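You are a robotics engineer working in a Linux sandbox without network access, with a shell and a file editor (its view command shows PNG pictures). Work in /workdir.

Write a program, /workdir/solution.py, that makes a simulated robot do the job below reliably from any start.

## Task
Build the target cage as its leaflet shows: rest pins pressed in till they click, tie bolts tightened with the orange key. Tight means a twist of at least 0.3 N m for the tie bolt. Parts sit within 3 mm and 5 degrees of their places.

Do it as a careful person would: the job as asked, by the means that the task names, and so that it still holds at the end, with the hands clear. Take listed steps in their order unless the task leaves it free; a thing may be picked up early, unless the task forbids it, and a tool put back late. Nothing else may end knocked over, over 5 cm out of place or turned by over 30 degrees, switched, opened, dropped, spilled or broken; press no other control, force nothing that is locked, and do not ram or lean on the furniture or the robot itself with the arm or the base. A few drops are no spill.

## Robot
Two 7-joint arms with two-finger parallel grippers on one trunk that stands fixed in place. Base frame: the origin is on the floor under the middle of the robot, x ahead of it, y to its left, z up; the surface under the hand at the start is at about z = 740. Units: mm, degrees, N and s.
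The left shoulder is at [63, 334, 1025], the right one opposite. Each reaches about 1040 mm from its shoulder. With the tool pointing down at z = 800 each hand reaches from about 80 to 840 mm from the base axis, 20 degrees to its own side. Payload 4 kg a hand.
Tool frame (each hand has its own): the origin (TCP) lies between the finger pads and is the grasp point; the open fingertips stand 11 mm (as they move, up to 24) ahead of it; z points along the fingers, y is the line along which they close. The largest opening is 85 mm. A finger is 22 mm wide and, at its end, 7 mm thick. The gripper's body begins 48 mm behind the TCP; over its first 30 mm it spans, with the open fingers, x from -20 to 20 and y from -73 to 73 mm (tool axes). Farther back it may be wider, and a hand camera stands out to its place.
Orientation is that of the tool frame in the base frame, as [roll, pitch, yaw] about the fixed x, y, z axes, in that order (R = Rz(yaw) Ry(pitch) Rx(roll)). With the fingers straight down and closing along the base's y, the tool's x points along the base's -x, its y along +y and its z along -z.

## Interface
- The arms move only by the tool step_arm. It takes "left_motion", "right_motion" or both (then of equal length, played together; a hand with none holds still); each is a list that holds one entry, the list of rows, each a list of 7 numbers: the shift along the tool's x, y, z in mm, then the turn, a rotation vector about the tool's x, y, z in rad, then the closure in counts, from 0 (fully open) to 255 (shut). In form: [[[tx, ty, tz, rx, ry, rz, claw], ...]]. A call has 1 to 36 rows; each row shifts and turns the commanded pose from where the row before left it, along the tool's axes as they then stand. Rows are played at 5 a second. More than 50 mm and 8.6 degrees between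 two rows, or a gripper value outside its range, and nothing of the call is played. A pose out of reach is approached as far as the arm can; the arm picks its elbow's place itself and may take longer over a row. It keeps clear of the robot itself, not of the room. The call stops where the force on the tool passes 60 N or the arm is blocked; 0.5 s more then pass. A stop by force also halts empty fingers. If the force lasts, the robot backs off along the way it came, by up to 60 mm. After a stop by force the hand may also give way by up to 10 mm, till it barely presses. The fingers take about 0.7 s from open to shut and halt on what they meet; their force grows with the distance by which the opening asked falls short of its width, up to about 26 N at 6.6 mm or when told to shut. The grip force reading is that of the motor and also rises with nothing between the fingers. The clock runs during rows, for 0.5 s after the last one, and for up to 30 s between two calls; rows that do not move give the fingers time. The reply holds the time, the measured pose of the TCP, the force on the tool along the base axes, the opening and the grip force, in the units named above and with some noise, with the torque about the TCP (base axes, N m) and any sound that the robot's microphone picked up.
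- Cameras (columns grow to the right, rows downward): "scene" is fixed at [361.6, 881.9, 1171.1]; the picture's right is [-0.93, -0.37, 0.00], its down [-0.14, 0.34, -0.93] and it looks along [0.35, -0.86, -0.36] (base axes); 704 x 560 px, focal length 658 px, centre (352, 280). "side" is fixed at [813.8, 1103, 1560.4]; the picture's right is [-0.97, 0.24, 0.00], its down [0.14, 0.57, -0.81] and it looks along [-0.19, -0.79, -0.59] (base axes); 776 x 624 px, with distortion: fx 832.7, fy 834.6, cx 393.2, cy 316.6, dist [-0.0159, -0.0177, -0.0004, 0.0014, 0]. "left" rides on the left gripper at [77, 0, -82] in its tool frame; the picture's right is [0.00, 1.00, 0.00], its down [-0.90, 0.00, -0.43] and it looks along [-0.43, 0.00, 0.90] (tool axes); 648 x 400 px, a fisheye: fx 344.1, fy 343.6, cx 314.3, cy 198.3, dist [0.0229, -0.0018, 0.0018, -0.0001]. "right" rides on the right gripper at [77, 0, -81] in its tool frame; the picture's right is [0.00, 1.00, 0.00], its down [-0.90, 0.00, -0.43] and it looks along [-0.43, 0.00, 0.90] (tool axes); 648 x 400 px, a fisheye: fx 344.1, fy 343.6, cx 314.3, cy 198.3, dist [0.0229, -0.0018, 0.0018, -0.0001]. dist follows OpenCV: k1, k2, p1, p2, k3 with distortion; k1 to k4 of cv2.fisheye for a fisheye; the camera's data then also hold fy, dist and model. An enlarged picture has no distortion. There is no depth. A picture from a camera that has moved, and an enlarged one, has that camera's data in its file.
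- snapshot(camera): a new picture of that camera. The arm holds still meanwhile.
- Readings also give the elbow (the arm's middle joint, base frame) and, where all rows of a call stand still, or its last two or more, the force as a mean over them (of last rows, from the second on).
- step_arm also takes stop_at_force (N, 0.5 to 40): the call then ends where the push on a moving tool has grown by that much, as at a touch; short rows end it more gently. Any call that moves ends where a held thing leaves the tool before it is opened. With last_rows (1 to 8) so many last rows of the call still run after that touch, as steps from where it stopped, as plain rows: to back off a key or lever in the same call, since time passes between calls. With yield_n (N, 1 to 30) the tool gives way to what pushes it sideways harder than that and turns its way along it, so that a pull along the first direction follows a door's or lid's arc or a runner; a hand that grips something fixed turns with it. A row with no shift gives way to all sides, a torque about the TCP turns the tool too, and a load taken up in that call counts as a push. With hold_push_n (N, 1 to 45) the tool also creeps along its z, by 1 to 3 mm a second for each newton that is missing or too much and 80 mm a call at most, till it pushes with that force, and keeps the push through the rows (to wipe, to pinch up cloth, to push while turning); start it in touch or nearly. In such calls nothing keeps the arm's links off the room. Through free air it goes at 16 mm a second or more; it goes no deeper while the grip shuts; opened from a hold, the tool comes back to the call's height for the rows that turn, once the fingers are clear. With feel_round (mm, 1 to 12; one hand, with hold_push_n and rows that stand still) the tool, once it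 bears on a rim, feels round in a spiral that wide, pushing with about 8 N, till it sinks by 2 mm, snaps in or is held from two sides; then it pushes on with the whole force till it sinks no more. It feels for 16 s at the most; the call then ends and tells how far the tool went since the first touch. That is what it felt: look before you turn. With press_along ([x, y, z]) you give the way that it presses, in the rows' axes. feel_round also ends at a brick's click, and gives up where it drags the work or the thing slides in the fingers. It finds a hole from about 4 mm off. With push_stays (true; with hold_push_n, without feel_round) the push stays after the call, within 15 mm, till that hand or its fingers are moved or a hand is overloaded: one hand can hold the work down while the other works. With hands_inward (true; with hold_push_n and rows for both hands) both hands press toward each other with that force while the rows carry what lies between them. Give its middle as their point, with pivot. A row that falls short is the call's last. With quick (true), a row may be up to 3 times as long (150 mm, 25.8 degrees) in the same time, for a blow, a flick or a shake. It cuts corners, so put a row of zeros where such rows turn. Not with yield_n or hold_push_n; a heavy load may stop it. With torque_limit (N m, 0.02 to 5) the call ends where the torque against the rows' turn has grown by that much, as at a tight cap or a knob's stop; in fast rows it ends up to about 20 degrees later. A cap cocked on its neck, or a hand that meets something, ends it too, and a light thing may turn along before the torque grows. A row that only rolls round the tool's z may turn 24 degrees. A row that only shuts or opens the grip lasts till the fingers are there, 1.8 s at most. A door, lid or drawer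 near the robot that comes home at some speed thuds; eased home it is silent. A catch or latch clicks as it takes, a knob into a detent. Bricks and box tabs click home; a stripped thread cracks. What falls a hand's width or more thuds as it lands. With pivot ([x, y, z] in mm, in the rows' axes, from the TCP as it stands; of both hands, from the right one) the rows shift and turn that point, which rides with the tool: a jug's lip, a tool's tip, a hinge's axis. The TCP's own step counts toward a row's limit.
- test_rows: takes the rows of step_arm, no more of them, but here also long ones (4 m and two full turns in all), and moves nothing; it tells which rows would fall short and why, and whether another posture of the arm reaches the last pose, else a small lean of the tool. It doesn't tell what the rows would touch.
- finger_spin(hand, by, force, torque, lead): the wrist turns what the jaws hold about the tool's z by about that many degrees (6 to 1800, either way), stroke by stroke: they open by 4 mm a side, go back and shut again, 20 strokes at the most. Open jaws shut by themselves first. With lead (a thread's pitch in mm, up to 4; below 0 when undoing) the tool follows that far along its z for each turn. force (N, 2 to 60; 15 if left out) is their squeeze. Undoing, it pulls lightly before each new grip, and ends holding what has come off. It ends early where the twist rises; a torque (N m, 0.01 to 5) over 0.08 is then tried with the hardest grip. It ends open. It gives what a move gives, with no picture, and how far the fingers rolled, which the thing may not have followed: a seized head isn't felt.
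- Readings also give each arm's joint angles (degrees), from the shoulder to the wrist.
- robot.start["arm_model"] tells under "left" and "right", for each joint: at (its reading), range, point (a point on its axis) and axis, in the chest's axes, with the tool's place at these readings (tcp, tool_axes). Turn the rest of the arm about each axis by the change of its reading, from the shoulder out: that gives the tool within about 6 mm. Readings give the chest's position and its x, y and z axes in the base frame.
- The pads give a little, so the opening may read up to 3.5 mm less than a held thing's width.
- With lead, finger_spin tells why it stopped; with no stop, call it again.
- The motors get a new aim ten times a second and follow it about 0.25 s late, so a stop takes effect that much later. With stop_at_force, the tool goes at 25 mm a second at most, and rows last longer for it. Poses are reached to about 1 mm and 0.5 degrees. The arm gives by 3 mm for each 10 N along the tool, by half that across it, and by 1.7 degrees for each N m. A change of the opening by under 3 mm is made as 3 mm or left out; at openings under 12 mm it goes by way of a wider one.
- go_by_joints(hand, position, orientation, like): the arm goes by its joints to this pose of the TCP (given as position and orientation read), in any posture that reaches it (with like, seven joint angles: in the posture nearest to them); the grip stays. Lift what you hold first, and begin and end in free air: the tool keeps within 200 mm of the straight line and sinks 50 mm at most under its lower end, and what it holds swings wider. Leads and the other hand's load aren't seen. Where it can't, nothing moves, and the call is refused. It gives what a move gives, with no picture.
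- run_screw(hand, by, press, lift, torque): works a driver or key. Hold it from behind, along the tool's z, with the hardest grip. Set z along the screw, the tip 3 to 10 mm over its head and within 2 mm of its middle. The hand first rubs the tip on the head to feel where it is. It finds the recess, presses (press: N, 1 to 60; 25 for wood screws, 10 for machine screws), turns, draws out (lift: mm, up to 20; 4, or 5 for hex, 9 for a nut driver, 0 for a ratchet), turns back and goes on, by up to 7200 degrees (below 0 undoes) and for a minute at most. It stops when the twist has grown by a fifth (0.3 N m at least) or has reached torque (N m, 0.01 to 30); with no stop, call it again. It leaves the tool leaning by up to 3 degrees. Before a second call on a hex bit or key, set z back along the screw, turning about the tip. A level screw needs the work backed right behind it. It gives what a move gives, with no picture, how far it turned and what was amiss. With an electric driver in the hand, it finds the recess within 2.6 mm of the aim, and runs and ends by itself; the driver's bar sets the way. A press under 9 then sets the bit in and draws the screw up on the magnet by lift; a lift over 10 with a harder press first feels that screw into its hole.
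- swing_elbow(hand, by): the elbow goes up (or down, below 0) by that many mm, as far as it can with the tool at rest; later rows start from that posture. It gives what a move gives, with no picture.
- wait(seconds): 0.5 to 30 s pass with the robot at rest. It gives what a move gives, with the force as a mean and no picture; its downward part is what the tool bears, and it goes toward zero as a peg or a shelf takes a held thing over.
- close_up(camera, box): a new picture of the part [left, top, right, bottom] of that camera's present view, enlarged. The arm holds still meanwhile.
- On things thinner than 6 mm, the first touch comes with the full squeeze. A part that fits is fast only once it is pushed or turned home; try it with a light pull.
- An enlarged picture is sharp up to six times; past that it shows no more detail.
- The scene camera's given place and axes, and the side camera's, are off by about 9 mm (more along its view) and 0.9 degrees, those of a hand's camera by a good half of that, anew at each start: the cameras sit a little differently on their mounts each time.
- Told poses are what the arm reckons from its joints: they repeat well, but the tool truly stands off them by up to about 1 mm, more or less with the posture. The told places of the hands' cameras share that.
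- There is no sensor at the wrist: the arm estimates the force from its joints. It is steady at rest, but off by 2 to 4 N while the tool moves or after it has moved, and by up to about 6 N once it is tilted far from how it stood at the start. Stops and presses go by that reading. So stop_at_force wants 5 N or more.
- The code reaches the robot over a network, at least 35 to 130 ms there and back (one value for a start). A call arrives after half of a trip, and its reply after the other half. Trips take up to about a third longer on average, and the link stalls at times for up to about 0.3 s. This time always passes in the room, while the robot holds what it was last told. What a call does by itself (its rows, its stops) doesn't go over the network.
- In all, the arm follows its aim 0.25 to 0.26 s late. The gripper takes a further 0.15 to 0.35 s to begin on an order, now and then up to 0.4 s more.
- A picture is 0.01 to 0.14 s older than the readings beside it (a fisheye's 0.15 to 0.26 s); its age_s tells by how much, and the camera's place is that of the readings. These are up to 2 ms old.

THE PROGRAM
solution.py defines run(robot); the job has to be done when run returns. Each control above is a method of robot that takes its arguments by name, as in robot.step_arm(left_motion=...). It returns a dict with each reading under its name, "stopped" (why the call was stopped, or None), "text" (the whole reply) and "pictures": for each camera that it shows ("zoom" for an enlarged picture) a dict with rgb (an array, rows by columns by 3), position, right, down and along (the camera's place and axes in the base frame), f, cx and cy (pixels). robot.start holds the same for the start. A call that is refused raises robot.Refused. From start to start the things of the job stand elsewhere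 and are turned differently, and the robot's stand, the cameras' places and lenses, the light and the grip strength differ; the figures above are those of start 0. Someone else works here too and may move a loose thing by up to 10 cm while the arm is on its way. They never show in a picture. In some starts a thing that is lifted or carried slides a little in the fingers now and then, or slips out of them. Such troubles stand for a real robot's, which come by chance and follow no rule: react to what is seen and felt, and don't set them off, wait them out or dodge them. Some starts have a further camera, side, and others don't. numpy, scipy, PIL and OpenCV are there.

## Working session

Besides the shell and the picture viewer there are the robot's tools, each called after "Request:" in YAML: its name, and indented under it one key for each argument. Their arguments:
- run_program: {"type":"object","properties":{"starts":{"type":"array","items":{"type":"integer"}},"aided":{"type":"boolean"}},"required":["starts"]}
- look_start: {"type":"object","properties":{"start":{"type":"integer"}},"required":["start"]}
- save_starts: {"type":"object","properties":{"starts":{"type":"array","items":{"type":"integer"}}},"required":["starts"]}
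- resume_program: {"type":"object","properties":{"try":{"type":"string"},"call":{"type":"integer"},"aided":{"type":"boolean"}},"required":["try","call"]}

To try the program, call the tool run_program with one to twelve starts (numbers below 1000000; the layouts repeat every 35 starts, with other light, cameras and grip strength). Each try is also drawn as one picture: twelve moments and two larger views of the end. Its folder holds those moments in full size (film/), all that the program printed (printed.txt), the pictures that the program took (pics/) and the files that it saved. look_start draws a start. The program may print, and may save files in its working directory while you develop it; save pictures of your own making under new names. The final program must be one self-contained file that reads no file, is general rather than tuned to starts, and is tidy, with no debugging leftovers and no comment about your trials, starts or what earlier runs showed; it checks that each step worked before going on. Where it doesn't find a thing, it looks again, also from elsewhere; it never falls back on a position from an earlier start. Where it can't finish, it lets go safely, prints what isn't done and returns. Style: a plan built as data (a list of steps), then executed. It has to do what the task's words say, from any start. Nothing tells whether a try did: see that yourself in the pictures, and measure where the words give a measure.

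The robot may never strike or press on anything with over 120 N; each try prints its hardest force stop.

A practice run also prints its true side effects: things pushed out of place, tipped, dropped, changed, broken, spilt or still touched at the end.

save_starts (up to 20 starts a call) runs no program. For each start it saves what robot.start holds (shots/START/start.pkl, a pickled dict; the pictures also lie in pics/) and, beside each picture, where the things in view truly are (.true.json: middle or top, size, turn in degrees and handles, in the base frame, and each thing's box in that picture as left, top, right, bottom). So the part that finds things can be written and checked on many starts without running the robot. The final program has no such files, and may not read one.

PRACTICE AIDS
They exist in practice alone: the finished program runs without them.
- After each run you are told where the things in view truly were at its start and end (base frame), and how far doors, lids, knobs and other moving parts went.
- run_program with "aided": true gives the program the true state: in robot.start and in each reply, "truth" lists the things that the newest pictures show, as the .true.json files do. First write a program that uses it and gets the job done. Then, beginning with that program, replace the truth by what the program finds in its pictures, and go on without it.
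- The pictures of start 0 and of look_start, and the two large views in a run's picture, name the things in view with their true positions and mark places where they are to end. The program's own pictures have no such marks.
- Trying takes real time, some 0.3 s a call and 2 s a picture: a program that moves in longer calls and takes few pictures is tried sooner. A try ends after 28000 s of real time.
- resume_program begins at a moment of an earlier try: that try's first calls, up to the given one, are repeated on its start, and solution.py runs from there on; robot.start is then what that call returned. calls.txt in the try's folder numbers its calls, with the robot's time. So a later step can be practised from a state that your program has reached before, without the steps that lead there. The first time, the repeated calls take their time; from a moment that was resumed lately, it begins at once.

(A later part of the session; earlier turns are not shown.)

```bash
cd /workdir; cat src/f_routes.py src/h_moves.py src/k_building.py
```

```text
# ---------------------------------------------------------------- ways through the air

HEADROOM = 18.0


def hand_points(opening, closed=None):
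    return hand_shape(round(opening), closed and round(closed)).skin(7.0)


def place_points(tools, points):
    tools = np.asarray(tools)
    return points @ np.swapaxes(tools[..., :3, :3], -1, -2) + tools[..., None, :3, 3]


def roof_over(heights):
    """The lowest arch, without dips, that lies over all the heights."""
    steps = np.arange(len(heights))
    corners = [0]
    while corners[-1] < len(heights) - 1:
        k = corners[-1]
        corners.append(k + 1 + int(np.argmax((heights[k + 1:] - heights[k]) / (steps[k + 1:] - k))))
    return np.interp(steps, corners, heights[corners])


def thinned(poses, step=45.0, swing=8.2):
    """As few of the poses as the length of a row allows; the first one is where the tool stands."""
    kept = [poses[0]]
    for here, following in zip(poses[1:], poses[2:]):
        twist = twist_between(kept[-1], following)
        if np.linalg.norm(twist[:3]) > step or np.degrees(np.linalg.norm(twist[3:])) > swing:
            kept.append(here)
    return kept[1:] + [poses[-1]]


def route(arm, start, goal, relief, points, floor=0.0):
    """(cost, poses): straight up, over everything with no point under floor, and straight down; None if there is none."""
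    first, last = arm.heading(start, present=start is arm.aim), arm.heading(goal)
    half_way = tool_pose((start[:3, 3] + goal[:3, 3]) / 2, (first + last) / 2, (tool_angles(start)[1] + tool_angles(goal)[1]) / 2)
    inward = level(azimuth(arm.shoulder - half_way[:3, 3]))
    best = None
    for pull in (0, 70, 150, 250):
        via = shifted(half_way, inward * pull)
        legs = np.array([start, *between(start, via, 11, 2, first, (first + last) / 2),
                         *between(via, goal, 11, 2, (first + last) / 2, last)])
        swept = place_points(legs, points)
        lifted = floor - swept[..., 2].min(-1)
        for grade, extra in ((2, 0.0), (1, 1.5), (0, 5.0)):
            arch = legs.copy()
            arch[:, 2, 3] = roof_over(legs[:, 2, 3] + np.maximum(np.maximum(HEADROOM - relief.gap(swept, grade), lifted), 0))
            arch = [T for a, b in zip(arch, arch[1:]) for T in between(a, b, 22, 4)]
            top = raised(start, max(0.0, arch[0][2, 3] - start[2, 3]))
            up, down = between(start, top, 40), between(arch[-1], goal, 40)
            length = sum(distance(a, b) for a, b in zip([start, *up, *arch, *down], [*up, *arch, *down]))
            strains = arm.strain(np.array([start, *arch, *down]))
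            cost = length / 300 + extra + strains[min(np.isfinite(strains).argmax() + 1, len(arch)):].max()
            if np.isfinite(cost) and (best is None or cost < best[0]):
                pause = [top] * (distance(start, top) > 5), [arch[-1]] * 2 * (distance(arch[-1], goal) > 5)
                best = cost, (up + pause[0]) * bool(pause[0]) + thinned([top, *arch]) + pause[1] + down
        if best and best[0] < distance(start, goal) / 300 + 2:
            break
    return best


def vantages(arm, point, turns, tilts, span, relief, screens=()):
    """Tool poses, best first, from which the hand's camera sees the point from about span away."""
    outward, options, costs = azimuth(point - arm.shoulder), [], []
    for (i, by), (j, tilt), side, up, far in itertools.product(enumerate(turns), enumerate(tilts), (0, -15, 15, -30, 30),
                                                               (8, -4, 20), (1.0, 1.2, 1.45)):
        axes = tool_pose((0, 0, 0), outward + by, tilt)
        camera = axes @ arm.mount
        sight = camera[:3, :3] @ unit([np.tan(np.radians(side)), -np.tan(np.radians(up)), 1])
        options.append(shifted(axes, point - span * far * sight - camera[:3, 3]))
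        costs.append(0.15 * (i + j) + (side / 35) ** 2 + ((up - 8) / 25) ** 2 + 2 * (far - 1))
    costs = costs + arm.strain(np.array(options))
    for k in np.argsort(costs)[:np.isfinite(costs).sum()]:
        eye = (options[k] @ arm.mount)[:3, 3]
        if relief.gap(carry(options[k], hand_points(arm.asked_opening)), 2) > HEADROOM and \
                not any(hidden(shape, T, eye, point[None], 3.0)[0] for shape, T in screens):
            yield options[k]


# ---------------------------------------------------------------- choosing how to take and put a part

TILTS = np.arange(-35.0, 66, 5)
ROOM_COSTS = (np.inf, 1.5, 0.3, 0.0)
TAKE_PLAY, RELEASE_PLAY = 12, 9


@dataclass
class Hold:
    """A way to take a part: the grip, which way round the hand is, and its tilt."""
    grip: Grip
    way: float
    tilt: float

    def tool(self, kind, T):
        """The tool's pose for a part at T: the pads as deep as its floor allows. None if that is too little."""
        point = carry(T, self.grip.point)
        headroom = self.grip.headroom or point[2] - carry(T, kind.shape.hull)[:, 2].min() - 2.0
        cos, sin = np.cos(np.radians(self.tilt)), np.sin(np.radians(self.tilt))
        side = 11 - (11 - np.clip(1.5 * headroom / (cos + abs(sin)), 5, 11)) * min(1.0, abs(self.tilt) / 15)
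        depth = min(11.0, (headroom - side * abs(sin)) / cos)
        pads = pose((np.sign(sin) * (side - 11), 0, finger_tip(self.grip.width) - depth))
        heading = azimuth(T[:3, :3] @ self.grip.across) + self.way
        return tool_pose(point, heading, self.tilt) @ inverse(pads) if depth > 2.2 else None

    def held(self, T, tool):
        """The part's pose in the tool frame, once the pads have squared it."""
        local = inverse(tool) @ T
        across, point = local[:3, :3] @ self.grip.across, carry(local, self.grip.point)
        squaring = twisted(np.eye(4), np.r_[0, 0, 0, np.cross(across, (0, np.sign(across[1]), 0))])
        return pose(point) @ squaring @ inverse(pose(point)) @ local


@dataclass
class Move:
    cost: float
    arm: Arm
    thing: Thing
    hold: Hold
    take: np.ndarray
    place: tuple
    put: np.ndarray


def pose_of(place):
    """A place is a holder and a pose that counts from it, or None and a pose in the base frame."""
    holder, local = place
    return local if holder is None else holder.pose @ local


def ways_to_take(kind, T, tilts=TILTS):
    """(hold, tool pose, pose in the hand) for a part at T."""
    for grip in kind.grips:
        slack = 0.14 if len(kind.likenesses) > 12 else 0.28
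        if abs(T[2, :3] @ grip.across) < slack and grip.leans[0] <= off_plumb(T) <= grip.leans[1]:
            for way, tilt in itertools.product((90, -90), tilts):
                hold = Hold(grip, way, tilt)
                tool = hold.tool(kind, T)
                if tool is not None:
                    held = hold.held(T, tool)
                    x, _, z = carry(held, kind.shape.skin(7.0)).T
                    if np.all(z > np.maximum(-72, -22 - 0.8 * np.maximum(np.abs(x) - 25, 0))):
                        yield hold, tool, held


def room_cost(relief, tool, width, play):
    hand = hand_shape(round(width + play), round(width))
    if relief.gap(carry(tool, hand.hull), 0) < 0.8:
        return np.inf
    return ROOM_COSTS[relief.room(carry(tool, hand.skin(7.0)))]


def posture_costs(arm, tools, lift):
    """Strain and awkwardness of tool poses from which the hand has to rise by lift."""
    tilt = np.degrees(np.arcsin(np.clip(tools[..., 2, 0], -1, 1)))
    fit = (np.abs(tools[..., 2, 1]) < 0.3) & (tools[..., 2, 2] < -0.3) & (tilt > -40)
    lifted = tools.copy()
    lifted[..., 2, 3] += lift
    costs = np.full(fit.shape, np.inf)
    costs[fit] = np.maximum(arm.strain(tools[fit]), arm.strain(lifted[fit])) + ((tilt[fit] - 12) / 55) ** 2
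    return costs + 0.25 * (np.abs(tilt - 39) < 12)


def entry_depth(relief, kind, T):
    """How far above T a part first meets what it sits in or on."""
    return max(0.0, -float(relief.gap(carry(T, kind.shape.skin(3.0)), 0)))


def moves(bench, arms, thing, places, without=(), tilts=TILTS):
    """Ways, the best first, for the (arm, cost) pairs to bring the thing to one of the places."""
    kind, ways = thing.kind, list(ways_to_take(thing.kind, thing.pose, tilts))
    others = Relief(bench.table, [other for other in bench.loose() if other is not thing and other not in without])
    goals = [pose_of(place) for place in places]
    free = [k for k, goal in enumerate(goals) if others.gap(carry(raised(goal, 3), kind.shape.skin(7.0)), 0) > 0]
    if not ways or not free:
        return
    relief = bench.relief([thing, *without])
    takes, helds = (np.array([way[k] for way in ways]) for k in (1, 2))
    puts = np.array([goals[k] for k in free])[:, None] @ np.linalg.inv(helds)
    lifts = [entry_depth(relief, kind, T) + 45 for T in (thing.pose, goals[free[0]])]
    awkward = np.array([way[0].grip.cost for way in ways])
    bounds = np.array([cost + awkward + posture_costs(arm, takes, lifts[0]) + posture_costs(arm, puts, lifts[1])
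                       for arm, cost in arms])
    known, queue = {}, []

    def room(tool, width, play):
        key = tool.round(1).tobytes(), width, play
        if key not in known:
            known[key] = room_cost(relief, tool, width, play)
        return known[key]

    for flat in np.argsort(bounds, axis=None)[:np.isfinite(bounds).sum()]:
        a, g, w = np.unravel_index(flat, bounds.shape)
        while queue and queue[0][0] <= bounds[a, g, w]:
            yield heapq.heappop(queue)[2]
        hold = ways[w][0]
        cost = bounds[a, g, w] + room(takes[w], hold.grip.width, TAKE_PLAY)
        if np.isfinite(cost):
            cost += room(puts[g, w], hold.grip.width, RELEASE_PLAY)
        if np.isfinite(cost):
            heapq.heappush(queue, (cost, flat, Move(cost, arms[a][0], thing, hold, takes[w], places[free[g]], puts[g, w])))
    yield from (entry[2] for entry in sorted(queue))


def can_take(arms, thing, relief, most):
    """Whether some arm can take the thing, with a room cost of at most this."""
    ways = list(ways_to_take(thing.kind, thing.pose))
    if not ways:
        return False
    takes = np.array([way[1] for way in ways])
    costs = np.min([posture_costs(arm, takes, 45) for arm in arms], 0)
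    return any(room_cost(relief, takes[k], ways[k][0].grip.width, TAKE_PLAY) <= most
               for k in np.argsort(costs)[:np.isfinite(costs).sum()])


def places_at(holder, kind, local, spins=None):
    return [(holder, local @ likeness) for likeness in spins or kind.likenesses]


def free_holes(bench, kind):
    """Places in the rack or the stand where a part of this kind can wait."""
    spins = [spin @ flip for spin in turns("z", range(0, 360, 30)) for flip in turns("x", (0, 180))] if kind is POST else None
    return [place for holder in bench.all(RACK) + bench.all(STAND) for other, local in holder.kind.holes
            if other is kind and bench.occupant(holder, local) is None for place in places_at(holder, kind, local, spins)]


def free_spots(bench, thing, count=30):
    """Places on the table or the stand, between the fixtures and away from the plate, where the thing can lie for a while."""
    kind, plate = thing.kind, bench.the(PLATE)
    border = ConvexHull(np.vstack(bench.ground)[:, :2]).equations
    relief = bench.relief([thing])
    rests = [attitude @ likeness for attitude in kind.attitudes if round(lean(attitude)) % 90 == 0
             for likeness in kind.likenesses]
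    rest = kind.resting(max(rests, key=lambda T: T[2, :3] @ thing.pose[2, :3]), 0)
    outline = carry(rest, kind.shape.skin(7.0)) * (1, 1, 0)
    grid = plate.pose[:2, 3] + np.mgrid[-400:401:20, -400:401:20].reshape(2, -1).T
    grid = grid[(grid @ border[:, :2].T + border[:, 2]).max(1) < -15]
    options = []
    for yaw in range(0, 180, 15):
        points = carry(turn("z", yaw), outline[:: max(1, len(outline) // 60)]) + np.c_[grid, np.zeros(len(grid))][:, None]
        floor = relief.height(points, 0).min(1)
        to_plate = np.maximum(np.abs(carry(inverse(plate.pose), points)[..., :2]) - (100, 55), 0)
        to_plate = np.linalg.norm(to_plate, axis=-1).min(1)
        on_table = (points[..., :2] @ border[:, :2].T + border[:, 2]).max((1, 2)) < 0
        clear = sum(relief.height(points + 14 * level(angle), 2).max(1) < floor + 1 for angle in range(0, 360, 45))
        usable = on_table & (relief.height(points, 2).max(1) < floor + 1) & (floor < bench.table + 13) & (to_plate > 50)
        costs = (8 - clear) / 3 - np.minimum(to_plate, 110) / 40 + np.linalg.norm(grid - thing.pose[:2, 3], axis=1) / 400
        options += [(costs[k], upright((*grid[k], floor[k]), yaw)) for k in np.flatnonzero(usable)]
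    chosen = []
    for _, T in sorted(options, key=lambda option: option[0]):
        if len(chosen) < count and all(distance(T, S) > 45 or abs(wrap(yaw_of(T) - yaw_of(S), 180)) > 20 for S in chosen):
            chosen.append(T)
    return [(None, T @ half @ rest) for T in chosen for half in turns("z", (0, 180))]


# ---------------------------------------------------------------- building the cage

class Builder(Handler):
    """Chooses the moves that bring each part to its seat."""

    def arm_costs(self):
        return [(arm, 0.0 if arm is self.active else 0.5) for arm in self.usable]

    def options(self, things, places, count=25, **more):
        found = [move for thing in things
                 for move in itertools.islice(moves(self.bench, self.arm_costs(), thing, places, **more), count)]
        return sorted(found, key=lambda move: move.cost)

    def leads_on(self, move, places):
        """Whether the thing can go on to one of the places from where the move leaves it."""
        there = Thing(move.thing.kind, *move.place[::-1])
        onward = next(moves(self.bench, self.arm_costs(), there, places, [move.thing]), None)
        return onward is not None and onward.cost < 4

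    def via(self, thing, stops, good):
        """The best move of the thing to one of the stops that is good."""
        verdicts = {}
        for move in self.options([thing], stops, 400):
            key = move.place[1].round().tobytes()
            if key not in verdicts and len(verdicts) < 30:
                verdicts[key] = good(move)
            if verdicts.get(key) and self.can_do(move):
                return move
        return None

    def move_toward(self, things, places):
        """(move, its places): straight there, else to a stop where the thing can be taken afresh; None if there is none."""
        move = next(filter(self.can_do, self.options(things, places)[:60]), None)
        if move:
            return move, places
        holes = free_holes(self.bench, things[0].kind)
        for stage, thing in itertools.product(range(3), things):
            stops = free_spots(self.bench, thing) if stage else holes
            if stage < 2 or (holes and off_plumb(thing.pose) > 20):
                move = self.via(thing, stops, lambda move: self.leads_on(move, holes if stage == 2 else places))
                if move:
                    return move, stops
        return None

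    def move_aside(self, thing):
        """(move, its places) to where the thing can still be taken when the cage has grown; None if there is none."""
        plate = self.bench.the(PLATE)
        cage = [Thing(kind, seat, plate) for kind, seats in CAGE[:-1] for seat in seats]
        relief = self.bench.relief([thing], cage)
        for stops in self.aside(thing):
            move = self.via(thing, stops, lambda move: can_take(self.usable, Thing(thing.kind, *move.place[::-1]), relief, 0.3))
            if move:
                return move, stops
        return None

    def clear_round(self, points, spare):
        """A move aside of the loose part that is nearest to any of the points."""
        def gap(thing):
            return np.linalg.norm((carry(thing.pose, thing.kind.shape.skin(7.0))[:, None] - points)[..., :2], axis=-1).min()

        near = sorted((thing for thing in self.bench.loose() if thing not in spare and gap(thing) < 90), key=gap)
        return next(filter(None, map(self.move_aside, near)), None)

    def hemmed_in(self, kind, seat):
        """The loose parts that could no longer be taken with a part in this seat."""
        newcomer, loose = Thing(kind, seat, self.bench.the(PLATE)), self.bench.loose()
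        before, after = self.bench.relief(loose), self.bench.relief(loose, [newcomer])
        return [thing for thing in loose if distance(thing.pose, newcomer.pose) < 250 and
                not can_take(self.usable, thing, after, 0.3) and can_take(self.usable, thing, before, 0.3)]

    def next_move(self, kind, seat):
        """(move, its places) that brings a part to the seat, or nearer to it, or clears the way."""
        plate = self.bench.the(PLATE)
        places, parts = places_at(plate, kind, seat), [thing for thing in self.bench.loose() if thing.kind is kind]
        if not parts:
            raise Trouble(f"no loose {kind.name} is left")
        hemmed = self.hemmed_in(kind, seat)
        own = [thing for thing in hemmed if thing.kind is kind]
        choices = [functools.partial(self.move_aside, thing) for thing in hemmed if thing not in own[:1]]
        choices += [functools.partial(self.move_toward, own[:1], places), functools.partial(self.move_aside, *own[:1])] * bool(own)
        choices += [functools.partial(self.move_toward, parts, places),
                    functools.partial(self.clear_round, np.array([thing.pose[:3, 3] for thing in parts] +
                                                                 [pose_of(places[0])[:3, 3]]), [])]
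        for choice in choices:
            if found := choice():
                return found
        raise Trouble(f"there is no way to bring a {kind.name} to its seat")

    def is_seated(self, kind, seat):
        thing = self.bench.occupant(self.bench.the(PLATE), seat)
        return thing is not None and thing.seated

    def install(self, kind, seat):
        """One more move toward having a part home in the seat."""
        plate = self.bench.the(PLATE)
        thing, places = self.bench.occupant(plate, seat), places_at(plate, kind, seat)
        if thing is None:
            return self.carry_out(*self.next_move(kind, seat))
        local = min((local for _, local in places), key=lambda T: np.linalg.norm(twist_between(T, thing.local)[3:]))
        move = next(filter(self.can_do, self.options([thing], [(plate, local)])), None)
        if move is None:
            raise Trouble(f"the {kind.name} in the cage is out of reach")
        arm, arm.heard = move.arm, ""
        if kind is not PIN:
            self.go(arm, hover_over(kind, thing.pose, move.take), move.hold.grip.width + TAKE_PLAY)
        elif self.grasp(move):
            before = arm.tool
            self.push(arm, before, (12, 22))
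            thing.seated = distance(before, arm.tool) < 2 and arm.holds()
            self.let_go(arm)
        return self.inspect(arm, thing, local)
```

```bash
cd /workdir; cat src/i_looking.py src/j_handling.py
```

```text
# ---------------------------------------------------------------- moving about and looking

# Spots to look at, from the plate's middle (outward, left), with the hand's turn from outward and its tilt.
SURVEY = [(-170, -130, 0, 25), (-20, -190, -45, 25), (30, -20, 0, 50), (-20, -20, 70, 45), (-130, 30, 55, 20),
          (-190, 190, 0, 25), (-10, 130, -70, 45), (110, 230, 0, 45), (-10, 260, 45, 25), (-100, 90, -50, 15)]
WIDER_SURVEY = [(160, 300, 25, 55), (-120, 300, -60, 35), (60, 140, 30, 35), (-250, 60, 0, 10), (-200, -220, 50, 35),
                (60, -250, 10, 50), (90, 20, -45, 40), (-60, 420, 0, 35), (170, 420, -20, 50), (-80, -330, -20, 30)]
# Views of the plate by which a camera is seated: the turns and tilts that will do for each.
FAR_SIGHTS = [((-80, -60, -40), (25, 15, 35)), ((-30, -10), (35, 25)), ((0, 15, -15), (55, 48)), ((30, 10, -10), (0, 10, 20)),
              ((80, 60, 40), (25, 15, 35))]
CLOSE_SIGHTS = [((-85, -65, -45, -25), (20, 30, 10)), ((0, 15, -15), (50, 40)), ((85, 65, 45, 25), (20, 30, 10))]
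LOWEST_TRAVEL = 68.0


class Lookout:
    """Moves the arms through free air and keeps the bench up to date with what their cameras show."""

    def __init__(self, robot):
        self.robot, self.bench = robot, Bench()
        self.arms = [Arm(robot, "right"), Arm(robot, "left")]
        self.usable, self.active, self.home = self.arms, None, None

    def relief(self, without=()):
        """With room for the things that are still to be found."""
        return self.bench.relief(without, [Thing(UNSEEN, self.bench_frame())] * bool(self.lacking()))

    def bench_frame(self):
        """On the table where the plate first stood, x pointing away from the robot."""
        return upright((*self.home[:2, 3], self.bench.table), azimuth(self.home[:3, 3]))

    def way_to(self, arm, goal, opening):
        points = hand_points(max(opening, arm.opening), min(opening, arm.opening))
        if arm.load:
            points = np.vstack([points, carry(arm.held, arm.load.kind.shape.skin(7.0))])
        way = route(arm, arm.aim, goal, self.relief([arm.load]), points, self.bench.table + LOWEST_TRAVEL)
        return way and way[1]

    def call_on(self, arm):
        if self.active is not arm:
            self.park(next(other for other in self.arms if other is not arm))
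            self.active = arm

    def travel(self, arm, goal, opening=None):
        """Goes there over all things, with the other arm out of the way; False if the arm can't."""
        self.call_on(arm)
        way = self.way_to(arm, goal, arm.opening if opening is None else opening)
        if not way or not arm.can_follow(way):
            return False
        if not arm.glide(way, opening):
            raise Trouble(f"the {arm.name} arm did not get through: {arm.reading['stopped'] or 'it fell short'}")
        return True

    def park(self, arm):
        if distance(arm.aim, arm.rest) > 5:
            way = self.way_to(arm, arm.rest, arm.opening)
            if not (way and arm.can_follow(way) and arm.glide(way)):
                self.unwind(arm)

    def unwind(self, arm):
        """Back to the resting pose by the joints, from high up."""
        arm.glide(between(arm.aim, raised(arm.aim, max(5.0, self.bench.table + 330 - arm.aim[2, 3]))))
        arm.swing_to(arm.rest)

    def watch(self, arms, point, turns, tilts, span, points=None, screens=()):
        """(arm, view) of the point by the first of the arms that gets to see it; None if none does."""
        for arm in arms:
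            for goal in itertools.islice(vantages(arm, point, turns, tilts, span, self.relief(), screens), 5):
                if self.travel(arm, goal, WIDE_OPEN):
                    return arm, arm.look(points)
        return None

    def watch_spots(self, spots):
        """(arm, view) for each spot that can be seen; the arm that is out goes first."""
        points = [carry(self.bench_frame(), (x, y, 20)) for x, y, _, _ in spots]
        orders = [sorted(self.usable, key=lambda arm: np.linalg.norm(point - arm.shoulder) + arm.side * (60 - y))
                  for point, (_, y, _, _) in zip(points, spots)]
        seen = []
        for arms, point, (_, _, by, tilt) in sorted(zip(orders, points, spots), key=lambda job: job[0][0] is not self.active):
            seen.append(self.watch(arms, point, (by, 0.7 * by, 0.4 * by), (tilt, tilt + 10, tilt + 20), 320))
        return [sight for sight in seen if sight]

    def find_plate(self):
        """Roughly, from the pictures at the start, else from where the arms can look."""
        def views():
            pictures = self.robot.start["pictures"]
            yield from (View(pictures[name]) for name in ("right", "left", "side", "scene") if name in pictures)
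            for arm, heading in itertools.product(self.arms, (0, -40, 40)):
                arm.glide(between(arm.aim, tool_pose(arm.shoulder + level(heading) * 430 + UP * 90, heading, 20)))
                yield arm.look()

        for view in views():
            T = find_fixture(self.bench, PLATE, [view], pose((550, -100, 0)), (450, 750), range(0, 360, 5), slack=5)
            if T is not None:
                self.home = self.bench.add(PLATE, T).pose
                self.usable = [arm for arm in self.arms if np.linalg.norm((T[:3, 3] - arm.shoulder)[:2]) < 900]
                return
        raise Trouble("the base plate is not to be seen")

    def sight_plate(self, arm, turns, tilts, span):
        """(view, fit) of the bare plate, or None."""
        plate = self.bench.the(PLATE)
        yaws = yaw_of(plate.pose) + np.arange(-44, 45, 4)
        sight = self.watch([arm], plate.pose[:3, 3], turns, tilts, span, carry(plate.pose, 1.15 * PLATE.shape.hull))
        if sight is None:
            return None
        view, screens = sight[1], self.bench.screens([plate])
        T = find_fixture(self.bench, PLATE, [view], plate.pose, (170, 130), yaws, slack=4)
        if T is not None:
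            fit = fit_shape(PLATE.shape, T, [view], spread(6, 10, 1, 3), 6.0, screens)
            fit = fit_shape(PLATE.shape, fit.pose, [view], spread(10, 10, 2, 5), 2.0, screens)
            if DEBUG: DEBUG("sight", fit)
            if fit.merit > 0.7 and fit.count > 150:
                return view, fit
        T = find_fixture(self.bench, PLATE, [arm.look()], plate.pose, (260, 220), yaws, slack=4)
        plate.pose = plate.pose if T is None else T
        return None

    def seat_camera(self, arm, sights, span):
        """Works out how the arm's camera sits; gives the plate's pose as this arm finds it, or None."""
        sightings = []
        for _ in range(2):
            sightings += filter(None, [self.sight_plate(arm, turns, tilts, span) for turns, tilts in sights])
            while len(sightings) > len(sights) // 2 + 0.5:
                correction, mounting, T, discords = seat_camera(sightings, arm.mounting)
                if DEBUG: DEBUG("seat", arm, correction, T, discords)
                if max(discords) < 8:
                    arm.mount, arm.mounting = arm.mount @ correction, mounting
                    return T
                del sightings[int(np.argmax(discords))]
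        return None

    def seat_cameras(self, sights, span):
        """Seats the cameras and makes the arms agree on the plate's place; gives the arms for which that worked."""
        plate, seated = self.bench.the(PLATE), []
        for arm in sorted(self.usable, key=lambda arm: arm is not self.active):
            T = self.seat_camera(arm, sights, span)
            if T is None:
                continue
            if seated and distance(plate.pose, T) < 6:
                arm.shift_frame(plate.pose[:3, 3] - T[:3, 3])
            else:
                plate.pose, self.bench.table = upright(T[:3, 3], yaw_of(T)), T[2, 3] - PLATE_THICKNESS
            seated.append(arm)
        return seated

    def survey(self):
        """Finds all things, and how the cameras sit on the hands."""
        self.find_plate()
        self.usable = self.seat_cameras(FAR_SIGHTS, 300)
        if not self.usable:
            raise Trouble("no camera gets a good view of the plate")
        views = [view for _, view in self.watch_spots(SURVEY)]
        self.search(views, WIDER_SURVEY)
        self.seat_cameras(CLOSE_SIGHTS, 185)
        self.home = self.bench.the(PLATE).pose
        self.bench.ground = [carry(thing.pose, thing.kind.shape.hull) for thing in self.bench.things
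                             if thing.kind in (PLATE, RACK, STAND, LONG_BAR, SHORT_BAR)]

    def lacking(self):
        return [kind for kind in (RACK, LEAFLET, *PARTS) if self.bench.missing(kind)]

    def search(self, views, spots, point=None):
        """Goes over the views, and then over more and more of the spots, till nothing is missing.

        The spots near the point come first; without one, those near where the missing thing belongs.
        """
        review(self.bench, views, self.bench_frame(), False)
        if self.lacking():
            review(self.bench, views, self.bench_frame(), True)
        while self.lacking() and spots:
            keepers = [thing for thing in self.bench.all(RACK) + self.bench.all(STAND) if self.lacking()[0] in dict(thing.kind.holes)]
            near = point if point is not None else (keepers[0].pose if keepers else self.home)[:3, 3]
            near = carry(inverse(self.bench_frame()), near)[:2]
            spots = sorted(spots, key=lambda spot: np.linalg.norm(spot[:2] - near))
            views, spots = views + [view for _, view in self.watch_spots(spots[:4])], spots[4:]
            review(self.bench, views, self.bench_frame(), True)
        if self.lacking():
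            raise Trouble("not to be found: " + ", ".join(kind.name for kind in self.lacking()))

    def look_again(self, point):
        """After a surprise: looks round the point, and farther if anything is missing then."""
        arms = sorted(self.usable, key=lambda arm: arm is not self.active)
        x, y, _ = carry(inverse(self.bench_frame()), point)
        point = carry(self.bench_frame(), (min(x, 110), y, 25))
        sights = [self.watch(arms, point, (by, 0.6 * by, 0.3 * by), (tilt, tilt + 12, tilt + 24), 280)
                  for by, tilt in ((-65, 35), (0, 45), (0, 10), (65, 35))]
        self.search([view for _, view in filter(None, sights)], SURVEY + WIDER_SURVEY, point)


# ---------------------------------------------------------------- taking and putting

TOUCH, PUSH_LIMIT = 7.0, 30.0
SIGHT_HEIGHT = 14.0
FEELERS = [(0, 0), (1.2, 0), (-1.2, 0), (0, 1.2), (0, -1.2)]
HOME_WITHIN = 2.5


def around(kind, T, margin=8.0):
    """Points that a picture has to take in to show the thing."""
    return np.vstack([carry(T, kind.shape.hull[::3]) + margin * np.array(way) for way in itertools.product((1, -1), repeat=3)])


def hover_over(kind, T, tool):
    """The tool lifted clear of the part, which it then sees between its fingers."""
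    top, tips = carry(T, kind.shape.hull)[:, 2].max(), carry(tool, hand_shape(30).hull)[:, 2].min()
    return raised(tool, np.clip(top + 14 - tips, 32, 70))


def close_fit(kind, T, view, screens):
    """The fit, to one view from close by, of a part that rests about at T."""
    prior, middle = spread(3, 0.5 if kind is PIN else 1.0, 2, 8), pose(carry(T, kind.signs[0][1].hull.mean(0)))
    fits = [fit_shape(kind.shape, T, [view], prior, reach, screens) for reach in (3.0, 7.0)]
    if max(fits, key=Fit.weight).merit < 0.82:
        T = shifted(T, max(fits, key=Fit.weight).pose[:3, 3] - T[:3, 3])
        guesses = [middle @ spin @ inverse(middle) @ T for spin in turns("z", (-7, 7, -14, 14))]
        guesses += [T @ double for double in kind.doubles if kind is POST]
        fits += [fit_shape(kind.shape, guess, [view], prior, 3.0, screens) for guess in guesses]
    return max(fits, key=Fit.weight)


def differ(A, B, mm, degrees):
    return distance(A, B) > mm or np.degrees(np.linalg.norm(twist_between(A, B)[3:])) > degrees


class Handler(Lookout):
    """Takes parts and puts them in places, with a look before each and a look after."""

    def __init__(self, robot):
        super().__init__(robot)
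        self.focus, self.bad_takes = None, []

    def go(self, arm, goal, opening=None):
        if not self.travel(arm, goal, opening):
            raise Trouble(f"the {arm.name} arm can't get there")

    def is_bad(self, move):
        """Whether much the same take has gone wrong before."""
        return any(arm is move.arm and not differ(move.take, T, 12, 14) for arm, T in self.bad_takes)

    def can_do(self, move):
        """Whether the arm can follow the whole move from where it is."""
        arm, kind, goal, width = move.arm, move.thing.kind, pose_of(move.place), move.hold.grip.width
        if self.is_bad(move):
            return False
        hover, relief = hover_over(kind, move.thing.pose, move.take), self.relief([move.thing])
        sight = raised(move.put, entry_depth(relief, kind, goal) + SIGHT_HEIGHT)
        points = np.vstack([hand_points(width), carry(inverse(move.put) @ goal, kind.shape.skin(7.0))])
        onward = route(arm, move.take, sight, relief, points, self.bench.table + LOWEST_TRAVEL)
        way = onward and self.way_to(arm, hover, width + TAKE_PLAY)
        if not way:
            return False
        self.call_on(arm)
        return arm.can_follow([*way, move.take, *onward[1], move.put])

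    def study(self, arm, points, holder, without):
        """Pictures of the points and of the holder, whose pose is brought up to date; gives them and that pose as seen."""
        views = [arm.look(points)]
        if arm.load:
            self.fit_load(arm, views[0])
        if holder is None:
            return views, np.eye(4)
        views.append(arm.look(carry(holder.pose, holder.kind.shape.hull)))
        shape = assembly(holder.kind, self.bench.contents(holder, [without]))
        screens = self.bench.screens([other for other in self.bench.family(holder) if other is not without])
        fit = fit_shape(shape, holder.pose, views, spread(3, 0.7, 0.25, 2), 4.0, screens)
        if DEBUG: DEBUG("holder", holder.kind.name, fit.merit, fit.count, fit.pose[:3, 3] - holder.pose[:3, 3], yaw_of(fit.pose), lean(fit.pose), shape, fit.pose)
        if fit.merit < 0.55:
            raise Trouble(f"the {holder.kind.name} is not where it was")
        holder.pose = upright((*fit.pose[:2, 3], holder.pose[2, 3]), yaw_of(fit.pose))
        return views, fit.pose

    def fit_load(self, arm, view):
        """Finds how the thing sits in the fingers; it may have slid or swung between the pads."""
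        thing, tool = arm.load, view.screens[0][1]
        pivot = pose((0, 0, finger_tip(arm.opening) - 8))

        def best(swings, slides, reach):
            prior = known_to((reach / 2, 0.8, reach / 2), (0.7, reach, 0.7), tool[:3, :3])
            guesses = [tool @ pose((x, 0, z)) @ pivot @ turn("y", swing) @ inverse(pivot) @ arm.held
                       for swing, x, z in itertools.product(swings, slides[:3], slides)]
            return max((fit_shape(thing.kind.shape, guess, [view], prior, reach) for guess in guesses), key=Fit.weight)

        fit = best([0], [0], 1.6 if thing.kind is PIN else 2.5)
        for doubtful, swings, slides in ((0.82, (0, -6, 6), (0, -4, 4)), (0.6, range(-60, 61, 10), (0, -8, 8, -16, 16))):
            if fit.merit < doubtful:
                other = best(swings, slides, 4.0)
                fit = other if other.merit > 0.68 and other.weight() > 1.3 * fit.weight() else fit
        if DEBUG: DEBUG("load", thing.kind.name, fit.merit, fit.count, twist_between(arm.held, inverse(tool) @ fit.pose) * (1, 1, 1, 57.3, 57.3, 57.3), thing.kind.shape, fit.pose)
        if fit.merit > 0.6:
            arm.held = inverse(tool) @ fit.pose
        thing.pose = tool @ arm.held

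    def grasp(self, move):
        """Shuts the fingers on the thing. False if a close look shows that it lies otherwise than the move supposed."""
        arm, thing, hold = move.arm, move.thing, move.hold
        kind, width, self.focus = thing.kind, hold.grip.width, thing.pose[:3, 3]
        self.go(arm, hover_over(kind, thing.pose, move.take), width + TAKE_PLAY)
        fit = close_fit(kind, thing.pose, arm.look(around(kind, thing.pose)), self.bench.screens([thing]))
        if DEBUG: DEBUG("take", kind.name, arm.name, hold.tilt, fit.merit, fit.count, twist_between(thing.pose, fit.pose) * (1, 1, 1, 57.3, 57.3, 57.3), kind.shape, fit.pose)
        if fit.merit < 0.6:
            self.bench.things.remove(thing)
            raise Trouble(f"the {kind.name} is not where it was")
        thing.pose = standing(fit.pose)
        take = hold.tool(kind, thing.pose)
        if take is None or differ(take, move.take, 6, 14) or \
                room_cost(self.relief([thing]), take, width, TAKE_PLAY) == np.inf:
            return False
        self.bad_takes.append((arm, take))
        arm.glide(between(arm.aim, raised(take, arm.aim[2, 3] - take[2, 3])))
        arm.creep(take, TOUCH + 1, 4.0)
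        if arm.tool[2, 3] > take[2, 3] + 3:
            raise Trouble(f"something is in the way of the fingers at the {kind.name}")
        arm.grip(SHUT)
        if DEBUG: DEBUG("grip", arm.opening, arm.tool[:3, 3] - take[:3, 3])
        if not -3.6 < arm.opening - width < 2.0:
            raise Trouble(f"the fingers did not get the {kind.name}")
        self.bad_takes.pop()
        arm.load, arm.held = thing, hold.held(thing.pose, arm.tool)
        return True

    def take(self, move):
        if not self.grasp(move):
            return False
        arm, thing = move.arm, move.thing
        depth = entry_depth(self.relief([thing]), thing.kind, thing.pose)
        thing.local, thing.holder, thing.seated = thing.pose, None, False
        if not arm.creep(raised(arm.tool, depth + 5), 20, 5.0):
            raise Trouble(f"the {thing.kind.name} does not come away: {arm.reading['stopped']}")
        return True

    def can_put(self, arm, place, relief):
        tool = pose_of(place) @ inverse(arm.held)
        return np.isfinite(posture_costs(arm, tool[None], 30)[0] + room_cost(relief, tool, arm.opening, RELEASE_PLAY))

    def hover_with(self, arm, places):
        """Brings what the arm holds over the first of the places that it can; gives that place."""
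        relief = self.relief([arm.load])
        for place in itertools.islice((place for place in places if self.can_put(arm, place, relief)), 8):
            entry = entry_depth(relief, arm.load.kind, pose_of(place))
            sight = raised(pose_of(place) @ inverse(arm.held), entry + SIGHT_HEIGHT)
            if not differ(sight, arm.aim, 20, 12):
                arm.glide(between(arm.aim, sight, 10, 3))
            elif not self.travel(arm, sight):
                continue
            return place, entry
        raise Trouble(f"the {arm.load.kind.name} can't be brought to its place as it sits in the fingers")

    def put(self, arm, places):
        """Sets what the arm holds down in one of the places, the first if it can, and lets go."""
        thing, misses = arm.load, 0
        for _ in range(7):
            (holder, local), entry = self.hover_with(arm, places)
            self.focus = arm.tool[:3, 3]
            _, seen = self.study(arm, around(thing.kind, arm.tool @ arm.held), holder, thing)
            tool = seen @ local @ inverse(arm.held)
            if differ(raised(tool, entry + SIGHT_HEIGHT), arm.tool, 8, 2.5) or \
                    not self.can_put(arm, (holder, local), self.relief([thing])):
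                continue
            if self.lower(arm, tool, entry, thing.kind is PIN and holder is self.bench.the(PLATE)):
                thing.holder, thing.local = holder, local
                self.let_go(arm)
                return self.inspect(arm, thing, local)
            arm.creep(raised(tool, entry + SIGHT_HEIGHT), 20, 5.0)
            misses += 1
            if misses == 3:
                break
        raise Trouble(f"the {thing.kind.name} does not go into its place")

    def lower(self, arm, tool, entry, clicks):
        """Feels for the way down to this tool pose, round about it if need be."""
        height, arm.heard = entry, ""
        for x, y in FEELERS:
            target = shifted(tool, carry(turn("z", tool_angles(tool)[0]), (x, y, 0)))
            arm.glide(between(arm.aim, raised(target, min(entry, height + 8) + 3), 8))
            arm.creep(raised(target, -3), TOUCH, 2.0 if height < 30 else 3.0)
            height = arm.tool[2, 3] - tool[2, 3]
            if DEBUG: first = height
            if height < entry - 2.5 and (clicks or height > 1.5):
                self.push(arm, target, (9, 16, 23) if clicks else (6,))
                height = arm.tool[2, 3] - tool[2, 3]
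            if DEBUG: DEBUG("lower", (x, y), entry, first, height, arm.tool[:2, 3] - target[:2, 3], arm.force, arm.heard)
            if not arm.holds():
                raise Trouble(f"the {arm.load.kind.name} has left the fingers")
            if height < (HOME_WITHIN if clicks else SPIGOT / 2) or "snap" in arm.heard:
                return True
        return False

    @staticmethod
    def push(arm, tool, depths):
        """The arm is springy: it aims deeper and deeper under the pose, till it is there or something snaps home."""
        for depth in depths:
            if "snap" in arm.heard or not arm.play(between(arm.aim, raised(arm.aim, tool[2, 3] - depth - arm.aim[2, 3]), 2.0),
                                                   stop_at_force=PUSH_LIMIT):
                break

    def let_go(self, arm):
        thing, arm.load = arm.load, None
        arm.play([raised(arm.aim, max(0.0, arm.tool[2, 3] - arm.aim[2, 3]))])
        arm.grip(arm.opening + RELEASE_PLAY + 0.5)
        arm.glide(between(arm.aim, hover_over(thing.kind, thing.pose, arm.aim), 15))

    def inspect(self, arm, thing, local):
        """Looks whether the thing is home at this pose in its holder; if it is not, it counts as loose."""
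        kind, holder = thing.kind, thing.holder
        views, seen = self.study(arm, around(kind, thing.pose), holder, thing)
        prior, heights = (spread(1.5, 0.7, 3, 8), [0]) if kind is PIN else (spread(1.2, 2.0, 3, 8), [0, 7])
        fits = [fit_shape(kind.shape, raised(seen @ local, z), views[:1], prior, 3.5, self.bench.screens([thing]))
                for z in heights]
        fit = fits[-1] if fits[-1].merit > fits[0].merit + 0.05 else fits[0]
        error = twist_between(seen @ local, fit.pose)
        if DEBUG: DEBUG("inspect", kind.name, fit.merit, fit.count, error * (1, 1, 1, 57.3, 57.3, 57.3), kind.shape, fit.pose)
        if fit.merit < 0.55:
            self.bench.things.remove(thing)
            raise Trouble(f"the {kind.name} is not where it was put")
        thing.local = inverse(seen) @ fit.pose
        spin = turn("z", -np.degrees(error[5]) * np.sign(local[2, 2]) * (kind in (PIN, BOLT)))
        if holder is None or differ(thing.local @ spin, local, *((HOME_WITHIN, 4.5) if holder.kind is PLATE else (4, 15))):
            thing.local, thing.holder = standing(thing.pose), None
        if holder is self.bench.the(PLATE) and ("snap" in arm.heard if kind is PIN else thing.holder is holder):
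            thing.local, thing.holder, thing.seated = local, holder, True

    def carry_out(self, move, places):
        if self.take(move):
            self.put(move.arm, [move.place, *places])

    def aside(self, thing):
        """Where the thing can wait: lists of places, the better list first."""
        return [places for places in (free_holes(self.bench, thing.kind), free_spots(self.bench, thing)) if places]

    def free_hand(self, arm):
        """After a trouble: lays aside what the arm still holds, and lifts the hand clear."""
        thing = arm.load
        if thing and not arm.holds():
            self.focus, arm.load = arm.tool[:3, 3], None
            self.bench.things.remove(thing)
        for places in self.aside(thing) if arm.load else ():
            thing.pose = arm.tool @ arm.held
            with contextlib.suppress(Trouble):
                return self.put(arm, places)
            if not arm.holds():
                return self.free_hand(arm)
        if arm.load:
            self.set_down(arm)
        if arm.asked_opening == SHUT:
            arm.grip(min(max(arm.opening, 20) + TAKE_PLAY, WIDE_OPEN))
        arm.rise(40)

    def withdraw(self):
        """Leaves both hands empty and clear of the bench."""
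        for arm in self.arms if self.home is not None else ():
            with contextlib.suppress(Trouble):
                if arm.asked_opening == SHUT:
                    self.free_hand(arm)
                self.park(arm)

    def set_down(self, arm):
        """The last resort: lowers what the arm holds onto a free spot in whatever way it hangs, and lets go."""
        thing = arm.load
        thing.pose = arm.tool @ arm.held
        for place in free_spots(self.bench, thing)[::2]:
            T = shifted(thing.pose, pose_of(place)[:3, 3] - middle_of(thing.kind, thing.pose))
            tool = raised(T @ inverse(arm.held), entry_depth(self.relief([thing]), thing.kind, T))
            with contextlib.suppress(Trouble):
                if self.travel(arm, raised(tool, 20)):
                    break
        arm.creep(raised(arm.aim, self.bench.table - arm.aim[2, 3]), TOUCH, 3.0)
        self.focus, thing.pose = arm.tool[:3, 3], arm.tool @ arm.held
        self.let_go(arm)
        self.bench.things.remove(thing)
```

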